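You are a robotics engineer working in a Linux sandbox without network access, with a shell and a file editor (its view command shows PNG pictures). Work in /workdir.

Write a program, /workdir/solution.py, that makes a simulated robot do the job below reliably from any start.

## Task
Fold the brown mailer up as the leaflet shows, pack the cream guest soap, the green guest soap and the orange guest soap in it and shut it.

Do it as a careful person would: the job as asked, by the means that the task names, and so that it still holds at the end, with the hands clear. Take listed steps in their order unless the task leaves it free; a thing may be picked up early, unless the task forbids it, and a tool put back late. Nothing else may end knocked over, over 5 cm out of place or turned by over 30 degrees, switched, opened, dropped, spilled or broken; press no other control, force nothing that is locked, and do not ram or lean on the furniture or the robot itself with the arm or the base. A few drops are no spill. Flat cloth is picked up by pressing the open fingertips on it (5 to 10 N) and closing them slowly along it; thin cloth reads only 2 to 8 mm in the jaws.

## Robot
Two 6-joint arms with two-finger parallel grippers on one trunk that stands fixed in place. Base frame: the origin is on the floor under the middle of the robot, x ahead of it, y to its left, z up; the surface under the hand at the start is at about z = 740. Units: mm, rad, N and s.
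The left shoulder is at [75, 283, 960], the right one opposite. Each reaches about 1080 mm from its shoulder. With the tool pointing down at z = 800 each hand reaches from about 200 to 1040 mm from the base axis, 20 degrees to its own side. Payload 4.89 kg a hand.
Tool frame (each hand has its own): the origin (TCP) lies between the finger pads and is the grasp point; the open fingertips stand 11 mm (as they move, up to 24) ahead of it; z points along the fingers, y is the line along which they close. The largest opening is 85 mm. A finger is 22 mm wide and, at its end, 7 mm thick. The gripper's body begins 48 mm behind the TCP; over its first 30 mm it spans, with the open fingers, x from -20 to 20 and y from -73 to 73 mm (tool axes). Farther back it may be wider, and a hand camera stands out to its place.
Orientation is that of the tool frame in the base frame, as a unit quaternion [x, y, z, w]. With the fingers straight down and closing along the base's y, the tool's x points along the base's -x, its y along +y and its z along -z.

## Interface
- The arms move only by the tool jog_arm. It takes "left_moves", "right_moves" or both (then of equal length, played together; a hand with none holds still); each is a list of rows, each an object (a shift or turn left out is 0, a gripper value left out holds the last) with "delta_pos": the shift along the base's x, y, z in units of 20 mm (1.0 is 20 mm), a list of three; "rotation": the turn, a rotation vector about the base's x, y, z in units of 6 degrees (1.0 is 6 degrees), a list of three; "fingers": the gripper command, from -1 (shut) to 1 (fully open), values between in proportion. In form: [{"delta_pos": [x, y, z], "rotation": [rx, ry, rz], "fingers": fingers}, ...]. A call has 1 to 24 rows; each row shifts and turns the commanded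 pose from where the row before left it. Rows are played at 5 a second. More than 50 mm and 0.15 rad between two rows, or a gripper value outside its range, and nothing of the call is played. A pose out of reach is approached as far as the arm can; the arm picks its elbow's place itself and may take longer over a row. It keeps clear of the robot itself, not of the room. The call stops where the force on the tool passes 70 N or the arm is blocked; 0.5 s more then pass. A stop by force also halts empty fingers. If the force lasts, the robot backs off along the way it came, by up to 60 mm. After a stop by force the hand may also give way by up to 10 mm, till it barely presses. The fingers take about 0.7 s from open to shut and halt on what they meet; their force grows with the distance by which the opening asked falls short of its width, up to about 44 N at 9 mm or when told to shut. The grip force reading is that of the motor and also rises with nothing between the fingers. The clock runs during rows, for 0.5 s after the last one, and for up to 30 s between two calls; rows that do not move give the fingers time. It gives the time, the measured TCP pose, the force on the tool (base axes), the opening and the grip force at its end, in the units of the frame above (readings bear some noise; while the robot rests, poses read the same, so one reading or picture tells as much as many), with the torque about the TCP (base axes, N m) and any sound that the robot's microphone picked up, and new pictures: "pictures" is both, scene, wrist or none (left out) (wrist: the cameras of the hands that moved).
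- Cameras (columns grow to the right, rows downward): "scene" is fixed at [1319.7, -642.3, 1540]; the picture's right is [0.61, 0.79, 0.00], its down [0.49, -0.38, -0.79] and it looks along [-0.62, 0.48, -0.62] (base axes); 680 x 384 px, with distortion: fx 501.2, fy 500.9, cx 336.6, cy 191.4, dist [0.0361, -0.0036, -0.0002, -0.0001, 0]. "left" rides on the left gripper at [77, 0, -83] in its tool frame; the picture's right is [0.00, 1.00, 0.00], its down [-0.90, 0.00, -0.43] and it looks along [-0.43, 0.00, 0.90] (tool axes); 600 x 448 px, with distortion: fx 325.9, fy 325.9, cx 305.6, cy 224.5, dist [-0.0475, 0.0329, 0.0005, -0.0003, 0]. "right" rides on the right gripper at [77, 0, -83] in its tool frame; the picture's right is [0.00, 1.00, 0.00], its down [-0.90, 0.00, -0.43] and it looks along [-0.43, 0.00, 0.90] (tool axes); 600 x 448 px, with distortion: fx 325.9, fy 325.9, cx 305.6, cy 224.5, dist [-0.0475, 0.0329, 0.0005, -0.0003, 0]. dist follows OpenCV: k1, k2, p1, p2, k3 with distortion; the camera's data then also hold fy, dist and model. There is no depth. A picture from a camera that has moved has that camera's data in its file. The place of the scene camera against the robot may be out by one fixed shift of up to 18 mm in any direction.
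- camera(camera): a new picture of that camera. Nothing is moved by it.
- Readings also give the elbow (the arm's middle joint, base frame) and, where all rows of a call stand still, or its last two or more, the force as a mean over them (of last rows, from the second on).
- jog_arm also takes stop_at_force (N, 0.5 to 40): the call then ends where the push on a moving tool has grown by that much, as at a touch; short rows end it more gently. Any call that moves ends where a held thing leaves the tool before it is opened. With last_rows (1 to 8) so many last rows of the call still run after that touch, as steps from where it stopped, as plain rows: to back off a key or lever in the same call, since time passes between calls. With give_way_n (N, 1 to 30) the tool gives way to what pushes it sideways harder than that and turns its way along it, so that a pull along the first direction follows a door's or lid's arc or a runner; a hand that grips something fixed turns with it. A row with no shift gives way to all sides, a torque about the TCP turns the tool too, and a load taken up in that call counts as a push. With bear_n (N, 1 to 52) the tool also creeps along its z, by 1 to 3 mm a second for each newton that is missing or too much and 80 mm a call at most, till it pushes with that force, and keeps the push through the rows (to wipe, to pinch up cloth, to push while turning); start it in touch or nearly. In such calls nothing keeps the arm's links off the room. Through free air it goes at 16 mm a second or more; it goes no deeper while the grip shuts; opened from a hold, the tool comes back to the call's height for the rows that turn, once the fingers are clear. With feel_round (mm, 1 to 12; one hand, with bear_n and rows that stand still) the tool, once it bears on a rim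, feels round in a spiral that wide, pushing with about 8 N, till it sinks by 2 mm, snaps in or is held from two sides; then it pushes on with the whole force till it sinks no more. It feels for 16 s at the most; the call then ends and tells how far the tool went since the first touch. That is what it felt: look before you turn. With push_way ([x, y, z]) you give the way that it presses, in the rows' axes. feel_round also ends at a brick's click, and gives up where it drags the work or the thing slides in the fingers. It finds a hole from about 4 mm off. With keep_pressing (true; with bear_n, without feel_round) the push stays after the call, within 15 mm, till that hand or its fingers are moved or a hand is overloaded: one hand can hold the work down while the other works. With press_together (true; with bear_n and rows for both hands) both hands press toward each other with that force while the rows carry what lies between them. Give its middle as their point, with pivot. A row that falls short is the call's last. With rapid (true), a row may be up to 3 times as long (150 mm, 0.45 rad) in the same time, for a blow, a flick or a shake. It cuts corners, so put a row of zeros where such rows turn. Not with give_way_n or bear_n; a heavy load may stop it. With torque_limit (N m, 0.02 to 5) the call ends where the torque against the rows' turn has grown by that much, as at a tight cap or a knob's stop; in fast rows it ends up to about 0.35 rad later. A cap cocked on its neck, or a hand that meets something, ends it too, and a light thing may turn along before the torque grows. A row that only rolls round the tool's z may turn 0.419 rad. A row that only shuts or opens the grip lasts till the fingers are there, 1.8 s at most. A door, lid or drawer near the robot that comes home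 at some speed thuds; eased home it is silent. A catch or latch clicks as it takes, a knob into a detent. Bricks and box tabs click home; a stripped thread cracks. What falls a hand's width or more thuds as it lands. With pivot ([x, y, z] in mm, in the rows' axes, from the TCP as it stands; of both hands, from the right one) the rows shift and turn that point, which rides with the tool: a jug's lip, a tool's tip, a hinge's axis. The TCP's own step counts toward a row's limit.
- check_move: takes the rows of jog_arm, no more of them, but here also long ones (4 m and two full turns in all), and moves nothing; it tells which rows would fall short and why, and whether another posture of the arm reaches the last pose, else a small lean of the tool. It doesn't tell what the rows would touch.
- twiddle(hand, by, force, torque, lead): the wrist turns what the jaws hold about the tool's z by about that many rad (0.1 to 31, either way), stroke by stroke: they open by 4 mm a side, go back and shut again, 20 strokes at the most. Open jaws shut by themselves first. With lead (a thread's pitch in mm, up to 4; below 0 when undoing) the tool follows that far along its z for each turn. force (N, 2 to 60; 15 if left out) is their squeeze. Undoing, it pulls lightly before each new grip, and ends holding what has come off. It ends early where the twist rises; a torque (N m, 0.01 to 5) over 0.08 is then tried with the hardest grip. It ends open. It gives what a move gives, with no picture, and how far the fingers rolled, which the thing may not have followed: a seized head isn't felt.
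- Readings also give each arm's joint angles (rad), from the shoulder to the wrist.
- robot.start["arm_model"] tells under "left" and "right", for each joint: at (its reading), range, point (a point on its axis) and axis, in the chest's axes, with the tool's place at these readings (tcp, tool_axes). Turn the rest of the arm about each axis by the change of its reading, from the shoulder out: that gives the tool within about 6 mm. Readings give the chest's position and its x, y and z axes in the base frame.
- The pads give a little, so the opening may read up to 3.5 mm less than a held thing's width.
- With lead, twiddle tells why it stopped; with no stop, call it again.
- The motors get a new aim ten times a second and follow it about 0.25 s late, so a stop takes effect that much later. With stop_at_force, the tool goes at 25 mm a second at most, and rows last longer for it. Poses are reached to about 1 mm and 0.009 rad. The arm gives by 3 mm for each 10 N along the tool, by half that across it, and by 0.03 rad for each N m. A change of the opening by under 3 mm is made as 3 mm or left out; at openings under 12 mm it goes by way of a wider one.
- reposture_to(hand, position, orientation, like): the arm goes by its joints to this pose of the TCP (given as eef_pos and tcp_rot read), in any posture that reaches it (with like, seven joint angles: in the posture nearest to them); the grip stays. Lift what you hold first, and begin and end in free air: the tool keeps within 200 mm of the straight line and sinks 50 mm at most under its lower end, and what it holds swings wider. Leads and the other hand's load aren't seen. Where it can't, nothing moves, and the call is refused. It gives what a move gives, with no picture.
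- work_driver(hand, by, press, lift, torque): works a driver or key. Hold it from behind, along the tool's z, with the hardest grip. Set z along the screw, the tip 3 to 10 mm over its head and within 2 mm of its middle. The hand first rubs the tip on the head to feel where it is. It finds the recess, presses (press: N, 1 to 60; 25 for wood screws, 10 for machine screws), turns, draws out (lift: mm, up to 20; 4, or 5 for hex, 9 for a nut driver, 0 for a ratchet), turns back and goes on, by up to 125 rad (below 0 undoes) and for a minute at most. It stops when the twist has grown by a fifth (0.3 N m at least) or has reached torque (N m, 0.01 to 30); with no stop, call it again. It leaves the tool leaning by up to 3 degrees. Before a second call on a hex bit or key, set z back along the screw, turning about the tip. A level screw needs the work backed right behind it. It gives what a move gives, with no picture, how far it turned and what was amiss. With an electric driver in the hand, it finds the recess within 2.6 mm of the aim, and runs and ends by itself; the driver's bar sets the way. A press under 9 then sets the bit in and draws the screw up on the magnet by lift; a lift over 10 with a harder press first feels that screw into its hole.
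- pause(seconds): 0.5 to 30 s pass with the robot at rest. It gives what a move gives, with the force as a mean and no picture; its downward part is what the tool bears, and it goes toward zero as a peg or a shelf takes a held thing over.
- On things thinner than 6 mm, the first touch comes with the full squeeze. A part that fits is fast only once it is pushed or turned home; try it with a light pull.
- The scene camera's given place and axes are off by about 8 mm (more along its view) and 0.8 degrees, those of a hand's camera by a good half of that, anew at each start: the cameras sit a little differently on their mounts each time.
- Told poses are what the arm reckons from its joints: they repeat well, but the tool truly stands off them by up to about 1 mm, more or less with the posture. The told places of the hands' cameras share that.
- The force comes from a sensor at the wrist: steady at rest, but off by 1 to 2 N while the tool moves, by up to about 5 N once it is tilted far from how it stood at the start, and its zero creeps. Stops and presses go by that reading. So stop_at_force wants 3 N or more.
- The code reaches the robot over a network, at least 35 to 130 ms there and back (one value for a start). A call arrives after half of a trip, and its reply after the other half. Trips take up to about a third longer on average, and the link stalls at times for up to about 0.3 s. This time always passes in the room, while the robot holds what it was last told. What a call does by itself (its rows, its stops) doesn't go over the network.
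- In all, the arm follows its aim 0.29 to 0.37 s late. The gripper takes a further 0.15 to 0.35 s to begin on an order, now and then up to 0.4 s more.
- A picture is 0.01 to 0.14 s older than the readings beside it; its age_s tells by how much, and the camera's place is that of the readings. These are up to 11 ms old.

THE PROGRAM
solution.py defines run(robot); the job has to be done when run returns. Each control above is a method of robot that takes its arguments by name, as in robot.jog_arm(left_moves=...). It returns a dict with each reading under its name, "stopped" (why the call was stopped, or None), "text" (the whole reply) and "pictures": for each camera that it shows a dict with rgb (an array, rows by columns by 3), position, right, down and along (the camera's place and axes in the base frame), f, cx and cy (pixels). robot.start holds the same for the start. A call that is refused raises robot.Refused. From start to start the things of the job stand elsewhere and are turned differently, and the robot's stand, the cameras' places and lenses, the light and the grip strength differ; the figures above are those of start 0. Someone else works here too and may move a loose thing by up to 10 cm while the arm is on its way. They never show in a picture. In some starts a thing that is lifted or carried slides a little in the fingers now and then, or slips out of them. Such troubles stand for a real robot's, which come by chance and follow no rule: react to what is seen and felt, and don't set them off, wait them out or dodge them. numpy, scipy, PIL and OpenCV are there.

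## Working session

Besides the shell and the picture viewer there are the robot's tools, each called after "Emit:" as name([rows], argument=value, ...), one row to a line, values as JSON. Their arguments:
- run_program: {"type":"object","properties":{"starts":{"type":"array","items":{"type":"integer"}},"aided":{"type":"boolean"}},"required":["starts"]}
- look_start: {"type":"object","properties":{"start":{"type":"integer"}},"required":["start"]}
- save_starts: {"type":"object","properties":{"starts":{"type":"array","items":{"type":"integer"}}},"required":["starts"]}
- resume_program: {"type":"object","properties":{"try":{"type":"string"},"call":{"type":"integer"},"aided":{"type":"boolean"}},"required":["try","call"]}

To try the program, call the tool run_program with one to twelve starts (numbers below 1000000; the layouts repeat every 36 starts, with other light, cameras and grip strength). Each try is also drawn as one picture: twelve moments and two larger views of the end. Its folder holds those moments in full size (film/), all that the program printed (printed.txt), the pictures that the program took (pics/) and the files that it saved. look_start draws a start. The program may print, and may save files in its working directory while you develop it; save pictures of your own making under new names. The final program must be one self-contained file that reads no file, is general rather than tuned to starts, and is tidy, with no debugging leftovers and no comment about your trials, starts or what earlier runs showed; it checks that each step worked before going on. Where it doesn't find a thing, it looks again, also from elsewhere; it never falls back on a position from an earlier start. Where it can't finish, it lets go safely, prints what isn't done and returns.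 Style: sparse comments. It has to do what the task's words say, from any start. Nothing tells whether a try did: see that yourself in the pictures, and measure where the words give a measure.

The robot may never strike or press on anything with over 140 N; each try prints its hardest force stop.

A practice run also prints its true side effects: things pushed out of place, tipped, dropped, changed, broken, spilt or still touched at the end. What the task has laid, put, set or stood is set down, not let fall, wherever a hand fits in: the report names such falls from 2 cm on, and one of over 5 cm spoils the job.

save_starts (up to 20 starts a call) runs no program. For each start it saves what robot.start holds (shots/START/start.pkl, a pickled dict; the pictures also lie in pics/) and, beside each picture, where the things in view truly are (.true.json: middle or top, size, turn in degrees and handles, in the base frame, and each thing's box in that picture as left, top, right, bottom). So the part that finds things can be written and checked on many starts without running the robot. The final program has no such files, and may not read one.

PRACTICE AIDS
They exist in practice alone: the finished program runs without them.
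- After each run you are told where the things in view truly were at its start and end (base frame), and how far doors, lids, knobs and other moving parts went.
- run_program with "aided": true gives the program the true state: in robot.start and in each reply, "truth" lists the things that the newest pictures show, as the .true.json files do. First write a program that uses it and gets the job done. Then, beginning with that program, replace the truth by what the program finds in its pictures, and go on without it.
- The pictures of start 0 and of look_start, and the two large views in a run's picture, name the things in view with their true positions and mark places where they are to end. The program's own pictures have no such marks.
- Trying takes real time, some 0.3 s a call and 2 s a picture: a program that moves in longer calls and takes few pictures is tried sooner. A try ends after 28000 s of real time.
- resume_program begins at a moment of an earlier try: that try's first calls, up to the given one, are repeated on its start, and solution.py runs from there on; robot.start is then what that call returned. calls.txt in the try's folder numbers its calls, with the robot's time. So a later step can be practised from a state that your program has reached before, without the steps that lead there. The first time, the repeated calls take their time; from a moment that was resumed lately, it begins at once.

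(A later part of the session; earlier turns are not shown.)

```bash
cd /workdir && ls && wc -l dev/src/*
```

```text
dev
pics
runs
shots
solution.py
start0
v
   39 dev/src/a_head.py
   72 dev/src/b_model.py
  124 dev/src/c_view.py
   87 dev/src/d_find.py
  182 dev/src/e_hands.py
   81 dev/src/f_paths.py
   85 dev/src/g_plan.py
  431 dev/src/h_job.py
 1101 total
```

```bash
cd /workdir && cat dev/src/a_head.py dev/src/b_model.py dev/src/c_view.py
```

```text
"""Fold the mailer, pack the three soaps and shut it.

Box frame: origin on the table under the middle of the mailer's floor, x toward its front wall, y to the left.
A waypoint is (x, y, z of the fingertips, yaw, lean toward x, lean toward y, opening) in mm and degrees;
at yaw 0 the jaws close along y and the camera rides on the -x side.
Hand moves are written for the left side of the box and mirrored for the right.
"""
import re

import cv2
import numpy as np
from scipy import ndimage
from scipy.optimize import least_squares
from scipy.spatial import cKDTree
from scipy.spatial.transform import Rotation

LEFT, RIGHT = 1, -1
NAME = {LEFT: 'left', RIGHT: 'right'}
TABLE = 740.0


class Trouble(Exception):
    """The job cannot go on."""


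def vec(*values):
    return np.array(values, float)


def cos_sin(degrees):
    return np.cos(np.radians(degrees)), np.sin(np.radians(degrees))


def placed(points, place):
    """Box-frame points in the base frame; place is (x, y, yaw)."""
    c, s = cos_sin(place[2])
    return np.asarray(points, float) @ vec([c, s, 0], [-s, c, 0], [0, 0, 1]) + [place[0], place[1], TABLE]


# ---------------------------------------------------------------- the mailer

CARD = 3.0


def make_panels():
    """name: (parent, point on the crease, folding axis, outline as it lies flat)"""
    def across(half):
        return half + [(x, -y) for x, y in half[::-1]]

    def along(half):
        return half + [(-x, y) for x, y in half[::-1]]

    ear = [(59.5, 95), (108, 95), (106, 120), (92, 146.5), (59.5, 146.5)]
    wing = [(-113, 87), (-116, 95), (-122, 105), (-133, 116), (-146, 124), (-160, 131), (-198, 131), (-212, 87)]
    panels = {
        'floor': (None, None, None, across([(-56.5, 98), (56.5, 98)])),
        'front': ('floor', (56.5, 0), (0, -1, 0), across([(56.5, 95), (108, 95)])),
        'back': ('floor', (-56.5, 0), (0, 1, 0), across([(-109.5, 95), (-56.5, 95)])),
        'lid': ('back', (-109.5, 0), (0, 1, 0), across([(-218.5, 87), (-109.5, 87)])),
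        'flap': ('lid', (-218.5, 0), (0, 1, 0), across([(-265, 64), (-260, 76), (-247, 82), (-218.5, 82)])),
    }
    sides = [
        ('front ear', 'front', 95, ear),
        ('back ear', 'back', 95, [(-x, y) for x, y in ear]),
        ('wing', 'lid', 87, wing),
        ('outer wall', 'floor', 98, along([(58, 98), (58, 151)])),
        ('wall top', 'outer wall', 151, along([(55, 151), (55, 158)])),
        ('inner wall', 'wall top', 158, along([(52, 158), (50, 208)])),
    ]
    for side, word in NAME.items():
        for name, parent, crease, outline in sides:
            panels[f'{word} {name}'] = (parent if parent in panels else f'{word} {parent}', (0, side * crease),
                                        (side, 0, 0), [(x, side * y) for x, y in outline])
    return panels


PANELS = make_panels()


def panel_frames(angles):
    frames = {}
    for name, (parent, crease, axis, _) in PANELS.items():
        if parent is None:
            frames[name] = np.eye(3), np.zeros(3)
            continue
        turn = cv2.Rodrigues(np.radians(angles.get(name, 0.0)) * vec(*axis))[0]
        pivot = vec(*crease, CARD / 2)
        rotation, shift = frames[parent]
        frames[name] = rotation @ turn, rotation @ (pivot - turn @ pivot) + shift
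    return frames


def on_panel(frame, flat, height):
    return np.column_stack([flat, np.full(len(flat), height)]) @ frame[0].T + frame[1]


def rim(outline, spacing):
    """Points along an outline, clear of its corners, and the direction at each."""
    corners = np.array(outline, float)
    points, directions = [], []
    for a, b in zip(corners, np.roll(corners, -1, 0)):
        length = np.linalg.norm(b - a)
        count = max(int(length / spacing), 1)
        points += [a + (b - a) * (i + 0.5) / count for i in range(count)]
        directions += [(b - a) / length] * count
    return np.array(points), np.array(directions)


RIMS = {name: rim(panel[3], 6) for name, panel in PANELS.items()}


# ---------------------------------------------------------------- pictures

def sample(image, pixels, outside=0.0):
    rows, columns = pixels[..., 1], pixels[..., 0]
    return ndimage.map_coordinates(image, [rows, columns], order=1, cval=outside)


class View:
    """A picture; mount is the camera's offset (mm) and twist (degrees) from its told pose."""

    def __init__(self, picture, mount):
        self.data, self.mount = picture, mount
        self.position = vec(*picture['position'])
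        self.axes = vec(picture['right'], picture['down'], picture['along'])
        self.rgb = cv2.GaussianBlur(np.asarray(picture['rgb'], np.float32), (0, 0), 0.7)
        light = self.rgb.sum(2)
        self.brown = (self.rgb[..., 0] - self.rgb[..., 2]) / (light + 20)
        self.grey = np.log(light / 3 + 20)
        bright = light > 0.16 * np.percentile(light, 90)
        self.table = np.percentile(self.brown[bright], 25)
        self.lit = (bright | (self.brown > self.table + 0.08)).astype(np.float32)
        self.detail = np.abs(self.grey - cv2.GaussianBlur(self.grey, (0, 0), 1.4))

    def project(self, points, mount=None):
        mount = self.mount if mount is None else mount
        twist = cv2.Rodrigues(np.radians(mount[3:]))[0]
        local = ((points - self.position) @ self.axes.T - mount[:3]) @ twist
        x, y = (np.clip(local[..., i] / np.maximum(local[..., 2], 1.0), -1.6, 1.6) for i in (0, 1))
        k1, k2, p1, p2, k3 = self.data['dist']
        r = x * x + y * y
        gain = 1 + r * (k1 + r * (k2 + r * k3))
        u = x * gain + 2 * p1 * x * y + p2 * (r + 2 * x * x)
        v = y * gain + 2 * p2 * x * y + p1 * (r + 2 * y * y)
        return np.stack([self.data['f'] * u + self.data['cx'], self.data['fy'] * v + self.data['cy']], -1)

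    def from_above(self, image, xs, ys, height=0.0, outside=0.0):
        x, y = np.meshgrid(xs, ys, indexing='ij')
        return sample(image, self.project(np.stack([x, y, np.full_like(x, TABLE + height)], -1)), outside)


def outline_matches(view, place, angles, reach):
    """Pairs points of the mailer's outline with card-to-table edges found within reach pixels of them."""
    frames = panel_frames(angles)
    cover = np.zeros(view.brown.shape, np.uint8)
    found = []
    for name, panel in PANELS.items():
        def seen(flat, height):
            return view.project(placed(on_panel(frames[name], flat, height), place))
        corners = np.vstack([seen(panel[3], 0), seen(panel[3], CARD)])
        cv2.fillConvexPoly(cover, cv2.convexHull((corners * 16).astype(np.int32)), 1, shift=4)
        flat, direction = RIMS[name]
        low, high = seen(flat, 0), seen(flat, CARD)
        normal = (seen(flat + direction, 0) - low) @ vec([0, 1], [-1, 0])
        normal /= np.linalg.norm(normal, axis=1, keepdims=True) + 1e-9
        normal *= np.sign(((low + high - 2 * corners.mean(0)) * normal).sum(1))[:, None]
        upper = ((high - low) * normal).sum(1) > 0
        found.append((name, np.column_stack([flat, upper * CARD]), np.where(upper[:, None], high, low), normal))
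    cover = cover.astype(np.float32)
    steps = np.arange(-reach - 3, reach + 3.1, 0.5)
    matches = []
    for name, flat, pixels, normal in found:
        free = sum(sample(cover, pixels + d * normal, 1.0) for d in (2, 4, 6)) < 0.5
        line = pixels[:, None] + steps[:, None] * normal[:, None]
        drop = -ndimage.gaussian_filter1d(sample(view.brown, line), 2.0, axis=1, order=1) * 5
        drop *= ndimage.minimum_filter1d(sample(view.lit, line), 13, axis=1)
        best = drop[:, 6:-6].argmax(1) + 6
        good = free & (drop[np.arange(len(best)), best] > 0.03)
        rise = ndimage.gaussian_filter1d(sample(view.rgb[..., 2], line), 2.0, axis=1, order=1)
        best = np.where(np.abs(np.arange(len(steps)) - best[:, None] - 1) <= 4, rise, 0)[:, 1:-1].argmax(1) + 1
        before, peak, after = (rise[np.arange(len(best)), best + i] for i in (-1, 0, 1))
        good &= (peak > 1) & (peak >= before) & (peak >= after)
        offset = steps[best] + 0.25 * (after - before) / (2 * peak - before - after + 1e-9)
        edge = pixels + offset[:, None] * normal
        if good.any():
            matches.append((name, flat[good], edge[good], normal[good]))
    return matches


def fit_mailer(views, place, angles, loose=(), calibrate=False, reaches=(16, 10, 5, 3)):
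    """Refines the mailer's place, the loose angles and, to calibrate, the camera mount shared by the views.

    Gives the place, the angles and the outline points (box frame) that lie on edges in the pictures.
    """
    start = vec(*place, *[angles.get(name, 0.0) for name in loose], *(views[0].mount if calibrate else ()))
    spread = vec(30, 30, 8, *[12] * len(loose), *([3, 3, 3, 0.4, 0.4, 0.4] if calibrate else ()))

    def state(x):
        return x[:3], {**angles, **dict(zip(loose, x[3:]))}, x[-6:] if calibrate else None

    def misses(x):
        here, bent, mount = state(x)
        frames = panel_frames(bent)
        points, errors = [np.zeros((0, 3))], [np.zeros(0)]
        for view, matches in zip(views, matched):
            if matches:
                points.append(np.vstack([flat @ frames[name][0].T + frames[name][1] for name, flat, _, _ in matches]))
                edges, normals = (np.vstack([match[i] for match in matches]) for i in (2, 3))
                errors.append(((view.project(placed(points[-1], here), mount) - edges) * normals).sum(1))
        return np.vstack(points), np.concatenate(errors)

    x = start
    for reach in reaches:
        matched = [outline_matches(view, *state(x)[:2], reach) for view in views]
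        x = least_squares(lambda x: np.concatenate([misses(x)[1], (x - start) / spread]), x,
                          loss='cauchy', f_scale=reach / 4, x_scale=spread, ftol=1e-5).x
        if calibrate:
            views[0].mount[:] = x[-6:]
    points, errors = misses(x)
    return *state(x)[:2], points[np.abs(errors) < 1.5]



def edge_angle(views, place, angles, name, candidates):
    """The angle at which a panel's cut edge lies best on the fluting that shows in the views."""
    flat = rim(PANELS[name][3], 3)[0]
    crease, axis = PANELS[name][1:3]
    flat = flat[np.abs((flat - crease) @ [axis[1], axis[0]]) > 12]
    flutes = [cv2.GaussianBlur(np.minimum(view.detail, 0.15), (0, 0), 1.2) for view in views]
    scores = []
    for angle in candidates:
        points = placed(on_panel(panel_frames({**angles, name: angle})[name], flat, CARD / 2), place)
        scores.append(sum(sample(image, view.project(points)).mean() for view, image in zip(views, flutes)))
    return candidates[np.argmax(scores)], np.array(scores)
```

```bash
cd /workdir && cat dev/src/d_find.py dev/src/e_hands.py dev/src/f_paths.py
```

```text
def search_mailer(view, centre, span, yaws, angles):
    """The place near centre where the mailer's shape best covers brown and is ringed by table."""
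    card = np.clip((view.brown - view.table - 0.08) / 0.04, -1, 1) * view.lit
    frames = panel_frames(angles)
    inside = []
    for name, panel in PANELS.items():
        flat = rim(panel[3], 40)[0]
        inside.append(on_panel(frames[name], 0.8 * flat + 0.2 * flat.mean(0), CARD))
    inside = np.vstack(inside)
    grid = np.mgrid[-320:180:22, -264:265:22, 0:1].reshape(3, -1).T
    gap = cKDTree(inside[:, :2]).query(grid[:, :2])[0]
    ring = grid[(gap > 32) & (gap < 50) & (np.linalg.norm(grid[:, :2], axis=1) > 60)]
    shifts = np.mgrid[-span:span + 1:12, -span:span + 1:12, 0:1].reshape(3, -1).T
    best = (-np.inf, None)
    for yaw in yaws:
        within, around = (sample(card, view.project(shifts[:, None] + placed(points, (*centre, yaw)))).mean(1)
                          for points in (inside, ring))
        score = within - around
        if score.max() > best[0]:
            best = score.max(), vec(*(shifts[score.argmax(), :2] + centre), yaw)
    return best


def survey_table(views, place):
    """The table's near edge, and points of what else stands on it."""
    cell = 3.0
    xs, ys = place[0] + np.arange(-560, 200, cell), place[1] + np.arange(-400, 620, cell)
    blank = np.zeros((len(xs), len(ys)), np.uint8)
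    for panel in PANELS.values():
        corners = placed([(*corner, 0) for corner in panel[3]], place)[:, :2]
        cv2.fillConvexPoly(blank, ((corners - [xs[0], ys[0]])[:, ::-1] / cell).round().astype(np.int32), 1)
    sharp, steps = np.zeros(blank.shape, bool), np.zeros(len(xs))
    for view in views:
        hand, _ = ndimage.label(view.lit == 0)
        hand = ndimage.binary_dilation(np.isin(hand, hand[-1][hand[-1] > 0]), iterations=12)
        sharp |= view.from_above(view.detail * ~hand, xs, ys) > 0.04
        lane = view.from_above(view.grey, xs, place[1] + np.arange(-120, 120, cell), outside=np.nan)
        rise = np.median(np.abs(np.roll(lane, 2, 0) - np.roll(lane, -2, 0)), 1)
        steps = np.fmax(steps, rise * (xs < place[0] - 290))
    if not (steps > 0.25).any():
        return None, None
    first = np.flatnonzero(steps > 0.25)[-1]
    edge = xs[max(first - 3, 0) + steps[max(first - 3, 0):first + 1].argmax()]
    sharp &= ~ndimage.binary_dilation(blank, iterations=3) & (xs > edge + 20)[:, None]
    groups, _ = ndimage.label(ndimage.binary_dilation(sharp, iterations=2))
    sharp &= np.bincount(groups[sharp], minlength=groups.max() + 1)[groups] > 60
    rows, columns = np.nonzero(sharp)
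    return edge, np.column_stack([xs[rows], ys[columns]])



# Tints are (red over blue, green over both), with the table as white.
SOAPS = {'cream': (0.08, -0.02), 'green': (0.13, 0.29), 'orange': (0.75, -0.05)}
BAND_TINT, TRAY_TINT, CARD_TINT = (0.31, 0.01), (0.0, -0.04), (0.35, -0.03)


def find_soap(view, colour, centre, span, ground=TRAY_TINT):
    """How well the soap's banded top matches near centre (up to 1), and its place with the yaw of its length."""
    cell, half = (2.0, 25) if span < 150 else (3.0, 17)
    xs, ys = (centre[i] + np.arange(-span - 52, span + 53, cell) for i in (0, 1))
    white = np.percentile(view.rgb[(view.lit > 0) & (view.brown < view.table + 0.03)], 75, axis=0)
    red, green, blue = (view.from_above(view.rgb[..., i] / white[i], xs, ys, 25).astype(np.float32) for i in range(3))
    tints = np.dstack([red - blue, green - (red + blue) / 2])
    foreign = [np.linalg.norm(tints - tint, axis=2) < np.linalg.norm(tints - BAND_TINT, axis=2) - 0.06
               for name, tint in SOAPS.items() if name not in (colour, 'cream')]
    unfit = ((np.maximum(red, green) < 0.2) | np.any(foreign, 0)).astype(np.float32)
    x, y = np.mgrid[-half:half + 1, -half:half + 1] * cell
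    best = (-np.inf, None)
    for yaw in range(-90, 90, int(2 * cell)):
        c, s = cos_sin(yaw)
        along, across = np.abs(c * x + s * y), np.abs(c * y - s * x)
        top, band = (np.clip(0.5 - d / cell, 0, 1)[..., None] for d in (np.maximum(along - 35, across - 23), along - 17))
        pattern = top * (band * BAND_TINT + (1 - band) * SOAPS[colour]) + (1 - top) * ground
        window = (along < 42) & (across < 30)
        pattern -= pattern[window].mean(0)
        energy = (pattern[window] ** 2).sum(1).mean()
        window = window / window.sum()
        spread = (cv2.filter2D(tints ** 2, -1, window) - cv2.filter2D(tints, -1, window) ** 2).sum(2)
        match = sum(cv2.filter2D(tints[..., i], -1, pattern[..., i] * window) for i in (0, 1))
        gain = np.clip(match / energy, 0.3, 1.25)
        score = (2 * gain * match - gain ** 2 * energy) / (spread + 0.05 * energy)
        score = (score - 2 * cv2.filter2D(unfit, -1, top[..., 0] / top.sum()))[half:-half, half:-half]
        i, j = np.unravel_index(score.argmax(), score.shape)
        if score[i, j] > best[0]:
            best = score[i, j], vec(xs[i + half], ys[j + half], yaw)
    return best

# ---------------------------------------------------------------- the hands

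DOWN = Rotation.from_quat([0, 1, 0, 0])


def attitude(yaw, lean_x, lean_y):
    return Rotation.from_rotvec([-lean_y, lean_x, 0], degrees=True) * Rotation.from_euler('z', yaw, degrees=True) * DOWN


def tip_length(opening):
    return np.sqrt(57.5 ** 2 - (opening / 2 - 5.7) ** 2) - 33.2


def tool_pose(way):
    rotation = attitude(*way[3:6])
    return way[:3] - tip_length(way[6]) * rotation.apply([0, 0, 1]), rotation


def turned(way, degrees):
    c, s = cos_sin(degrees)
    x, y, z, yaw, lean_x, lean_y, opening = way
    return vec(c * x - s * y, s * x + c * y, z, yaw + degrees, c * lean_x - s * lean_y, s * lean_x + c * lean_y, opening)


def in_base(way, place):
    return shifted(turned(way, place[2]), place[0], place[1], TABLE)


def in_box(way, place):
    return turned(shifted(way, -place[0], -place[1], -TABLE), -place[2])


def shifted(way, x=0.0, y=0.0, z=0.0):
    return vec(*way) + [x, y, z, 0, 0, 0, 0]


def raised(way, z):
    return vec(*way[:2], z, *way[3:])


def opened(way, opening):
    return vec(*way[:6], opening)


def backed(way, distance):
    return shifted(way, *-distance * attitude(*way[3:6]).apply([0, 0, 1]))


def mirrored(way, side):
    return vec(*way) * [1, side, 1, side, 1, side, 1]


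def arm_joints(side, way):
    """Heading of the arm's plane, how far the arm is stretched, and balls (x, y, z, radius) along its outer part."""
    tcp, rotation = tool_pose(way)
    along = rotation.apply([0, 0, 1])
    base, wrist = vec(60, 420 * side, 960), tcp - 242 * along
    dx, dy = (wrist - base)[:2]
    heading = np.arctan2(dy, dx) + side * np.arcsin(134 / max(np.hypot(dx, dy), 140))
    ahead, aside = vec(np.cos(heading), np.sin(heading), 0), vec(-np.sin(heading), np.cos(heading), 0)
    link = np.cross(along, aside)
    knee = wrist - 100 * link / np.linalg.norm(link)
    end = knee + side * 127 * aside
    stretch = np.hypot((end - base) @ ahead, end[2] - base[2])
    lift = (np.arctan2(end[2] - base[2], (end - base) @ ahead)
            + np.arccos(min((425 ** 2 + stretch ** 2 - 392 ** 2) / (850 * stretch), 1)))
    elbow = base + 425 * (np.cos(lift) * ahead + vec(0, 0, np.sin(lift)))
    links = [(tcp - 60 * along, wrist), (wrist, knee), (knee, end + side * 20 * aside), (end, elbow)]
    return np.degrees(heading), stretch, np.vstack([np.linspace(a, b, 12) for a, b in links])


class Blocked(Trouble):
    """A hand ran into something."""


class Hands:
    """Plays waypoints. A hand keeps its aim between moves, so an aim inside the work keeps pressing."""

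    def __init__(self, robot):
        self.robot, self.reply = robot, robot.start
        self.place = vec(0, 0, 0)
        self.mounts = {side: np.zeros(6) for side in NAME}
        self.aim = {side: vec(0, 0, 0, 0, 0, 0, min(self.width(side), 85)) for side in NAME}
        self.aim = {side: self.measured(side) for side in NAME}
        self.clicks = 0

    def width(self, side):
        return self.reply[NAME[side] + '_grip_width']

    def force(self, side):
        return turned(vec(*self.reply[NAME[side] + '_force'], 0, 0, 0, 0), -self.place[2])[:3]

    def measured(self, side):
        rotation = Rotation.from_quat(self.reply[NAME[side] + '_tcp_rot'])
        along = rotation.apply([0, 0, 1])
        lean = -along[:2] / max(np.hypot(*along[:2]), 1e-9) * np.degrees(np.arccos(np.clip(-along[2], -1, 1)))
        yaw = -(attitude(0, *lean).inv() * rotation).as_rotvec(degrees=True)[2]
        aim = self.aim[side]
        tips = vec(*self.reply[NAME[side] + '_eef_pos']) + tip_length(aim[6]) * along
        return vec(*tips, aim[3] + (yaw - aim[3] + 180) % 360 - 180, *lean, aim[6])

    def here(self, side):
        return in_box(self.aim[side], self.place)

    def move(self, side, ways, **options):
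        """Moves one hand along waypoints that are written for the left side."""
        return self.go(**{NAME[side]: [mirrored(way, side) for way in ways]}, **options)

    def go(self, left=None, right=None, step=40.0, settle=0, carrying=False, **options):
        """Gives False if a carried thing was lost on the way."""
        paths = {side: [self.aim[side]] + [in_base(way, self.place) for way in ways]
                 for side, ways in ((LEFT, left), (RIGHT, right)) if ways}
        todo = {side: [] for side in paths}
        for i in range(1, max(map(len, paths.values()))):
            legs = {side: (path[min(i, len(path)) - 1], path[min(i, len(path) - 1)]) for side, path in paths.items()}
            count = max(max(np.linalg.norm(tool_pose(b)[0] - tool_pose(a)[0]) / step,
                            (abs(b[3] - a[3]) + np.linalg.norm(b[4:6] - a[4:6])) / 8, 1) for a, b in legs.values())
            for side, (a, b) in legs.items():
                todo[side] += list(np.linspace(a, b, int(np.ceil(count - 1e-6)) + 1)[1:])
        return self.play({side: ways + ways[-1:] * settle for side, ways in todo.items()}, carrying, options)

    def play(self, todo, carrying, options):
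        while any(todo.values()):
            rows = {NAME[side] + '_moves': [self.row(a, b) for a, b in zip([self.aim[side]] + ways, ways[:24])]
                    for side, ways in todo.items()}
            self.reply = self.robot.jog_arm(**rows, **options)
            self.clicks += sum(line.count('click') for line in self.reply['text'].splitlines() if 'heard' in line)
            stop = self.reply['stopped'] or ''.join(f'{key}: {value}' for key, value in self.reply.items()
                                                    if 'out of reach' in key)
            if not stop:
                self.aim.update({side: ways[:24][-1] for side, ways in todo.items()})
                todo = {side: ways[24:] for side, ways in todo.items()}
                continue
            # A stop sets both aims back to where the hands are.
            before = dict(self.aim)
            done = int(re.search(r'row (\d+)|$', stop).group(1) or 1)
            for side, ways in todo.items():
                self.aim[side] = ways[min(done, len(ways)) - 1]
            self.aim = {side: self.measured(side) for side in NAME}
            if 'left the tool' not in stop:
                raise Blocked(stop)
            if carrying:
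                return False
            rest = {side: todo[side][done:] or todo[side][-1:] if side in todo else [before[side]] for side in NAME}
            self.go(*([in_box(way, self.place) for way in rest[side]] for side in (LEFT, RIGHT)))
            break
        return True

    @staticmethod
    def row(a, b):
        (start, was), (end, now) = tool_pose(a), tool_pose(b)
        return dict(delta_pos=((end - start) / 20).tolist(),
                    rotation=((now * was.inv()).as_rotvec(degrees=True) / 6).tolist(),
                    fingers=float(np.clip((b[6] - 43.1) / 42.3, -1, 1)))

    def wait(self, seconds):
        self.reply = self.robot.pause(seconds=seconds)

    def view(self, side):
        return View(self.robot.camera(camera=NAME[side])['pictures'][NAME[side]], self.mounts[side])

    def travel(self, side, way, height=240.0):
        """Up, across and down to a waypoint."""
        here = self.here(side)
        height = max(height, here[2], way[2])
        self.go(**{NAME[side]: [raised(here, height), raised(way, height), way]})

    def park(self, side):
        y, z = (560, 240) if side == LEFT else (self.place[1] - 320, 330)
        self.travel(side, in_box(vec(480, y, TABLE + z, -60 * side, 0, 0, 60), self.place))

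    def hold(self, side, way, force, push=(0, 0)):
        """Pins the mailer to the table from just above the waypoint, ready for a push along the table."""
        self.go(**{NAME[side]: [shifted(way, z=14)]})
        rest = self.force(side)
        self.go(**{NAME[side]: [shifted(way, z=-5)]}, step=10, settle=1)
        missing = vec(-push[0], -push[1], force) - (self.force(side) - rest)
        self.go(**{NAME[side]: [shifted(self.here(side), *-missing / [3.5, 3.5, 2.2])]}, settle=1)
        if (self.force(side) - rest)[2] < force / 2:
            raise Blocked('nothing to hold the mailer by')


# ---------------------------------------------------------------- paths

ABOVE = vec(50, 0, 255, 0, 16, 0, 85)
BEHIND = vec(-73, 0, 306, 0, 0, 0, 85)
# Views from three sides tell how a hand's camera truly sits.
ROUND = [(-170, 0, 290, 0, 0, 0, 85), (-95, 40, 290, -90, 0, 0, 85), (-95, -40, 290, 90, 0, 0, 85)]

ON_LID = vec(-150, 60, 0, -45, 0, 30, 0)
BEHIND_FRONT = vec(-22, 67, 0, -90, -10, 25, 0)
BEFORE_BACK = vec(0, 75, 0, -90, 25, 20, 0)
ON_SIDE = vec(0, 178, 0, -90, 0, 20, 76)
ON_FLOOR = vec(5, 35, 0, -90, 7, 6, 0)
ON_WALL = vec(8, 102, 55, -90, 0, 20, 46)
UPRIGHT_ON_WALL = vec(14, 95, 57, -90, 0, 0, 30)

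SLOTS = [vec(-2, -52, 16, -180, 8, 12, 46), vec(-2, 52, 16, -180, 8, -12, 46), vec(-2, 0, 24, -180, 8, 0, 46)]

# Creases spring back by two fifths, so whatever has to stand square is folded to about 150 degrees.
EARS = {
    'back ear': [(-88, 136, 16, -110, 0, 32, 0), (-60, 138, 16, -110, 0, 32, 0), (-40, 135, 16, -120, 5, 30, 0),
                 (-24, 122, 15, -135, 12, 25, 0), (-19, 102, 14, -145, 15, 20, 0), (-19, 82, 12, -150, 18, 12, 0),
                 (-23, 68, 11, -150, 20, 8, 0), (-27, 62, 11, -150, 20, 5, 0)],
    'front ear': [(88, 134, 18, -150, 0, 0, 0), (60, 136, 16, -150, 0, 0, 0), (40, 135, 14, -150, 0, 5, 0),
                  (22, 124, 12, -150, 0, 10, 0), (16, 106, 12, -150, 0, 10, 0), (15, 86, 10, -150, 5, 5, 0),
                  (16, 70, 9, -150, 5, 0, 0), (19, 65, 9, -150, 5, 0, 0)],
}
WING = [(-80, 111, 92, -130, 0, 32, 0), (-57, 120, 92, -135, 0, 32, 0), (-40, 116, 92, -145, 8, 30, 0),
        (-28, 105, 92, -150, 15, 25, 0), (-22, 89, 92, -150, 20, 20, 0), (-25, 75, 92, -150, 24, 16, 0),
        (-33, 63, 92, -150, 26, 14, 0)]


def fingertip(distance, z, direction, aside, yaw, lean=0.0):
    """Shut fingers whose inner tip edge lies at a distance from the origin, leaning outward."""
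    c, s = cos_sin(lean)
    way = turned(vec(distance + 11 * c, aside, z - 11 * s, 0, lean, 0, 0), direction)
    way[3] = yaw
    return way


def on_long_wall(angle, direction, y, lean=0.0):
    c, s = cos_sin(angle)
    return fingertip(56.5 + 44 * c + 1.5 * s, 1.5 + 44 * s - 1.5 * c, direction, y * cos_sin(direction)[0], 0, lean)


def pinching_flap(back, flap, y, radius=162.0):
    """The grip on the flap while back wall and lid stand in line at an angle."""
    c, s = cos_sin(back)
    flap_c, flap_s = cos_sin(back + flap)
    return vec(-56.5 - radius * c - 18.5 * flap_c, y, 1.5 + radius * s + 18.5 * flap_s, 90, back + flap - 90, 0, 0)


def jaws(inner, outer, z):
    """Fingers on either side of a side wall."""
    return vec(0, (inner + outer) / 2, z, -180, 0, 0, outer - inner)


def within_reach(way, leaning=False):
    """A base-frame waypoint of the left hand, moved or leaned toward the shoulder as far as need be."""
    inward = vec(60, 420) - way[:2]
    inward /= np.linalg.norm(inward)
    while arm_joints(LEFT, way)[1] > 803:
        way = way + (vec(0, 0, 0, 0, *inward, 0) if leaning else vec(*5 * inward, 0, 0, 0, 0, 0))
    return way


def soap_grip(soap, yaw):
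    """Across the soap, as near to the yaw as may be, leaning toward the camera as it will have to in the box."""
    yaw += (soap[2] - yaw + 90) % 180 - 90
    return within_reach(vec(*soap[:2], TABLE + 11, yaw, *-8 * vec(*cos_sin(yaw)), 64), leaning=True)


def tucking(lid, flap, along, lean):
    """The fingertip's end on the flap's edge, or its corner on the flap's face along mm from the crease."""
    c, s = cos_sin(90 - lid)
    flap_c, flap_s = cos_sin(90 - lid - flap)
    x, z = -55.6 + 109 * c + along * flap_c - 1.5 * flap_s, 54.5 + 109 * s + along * flap_s + 1.5 * flap_c
    ahead = 1.5 if along > 46 else 11
    lean_c, lean_s = cos_sin(lean)
    return vec(x + ahead * lean_c, 0, z - ahead * lean_s, 0, lean, 0, 0)
```

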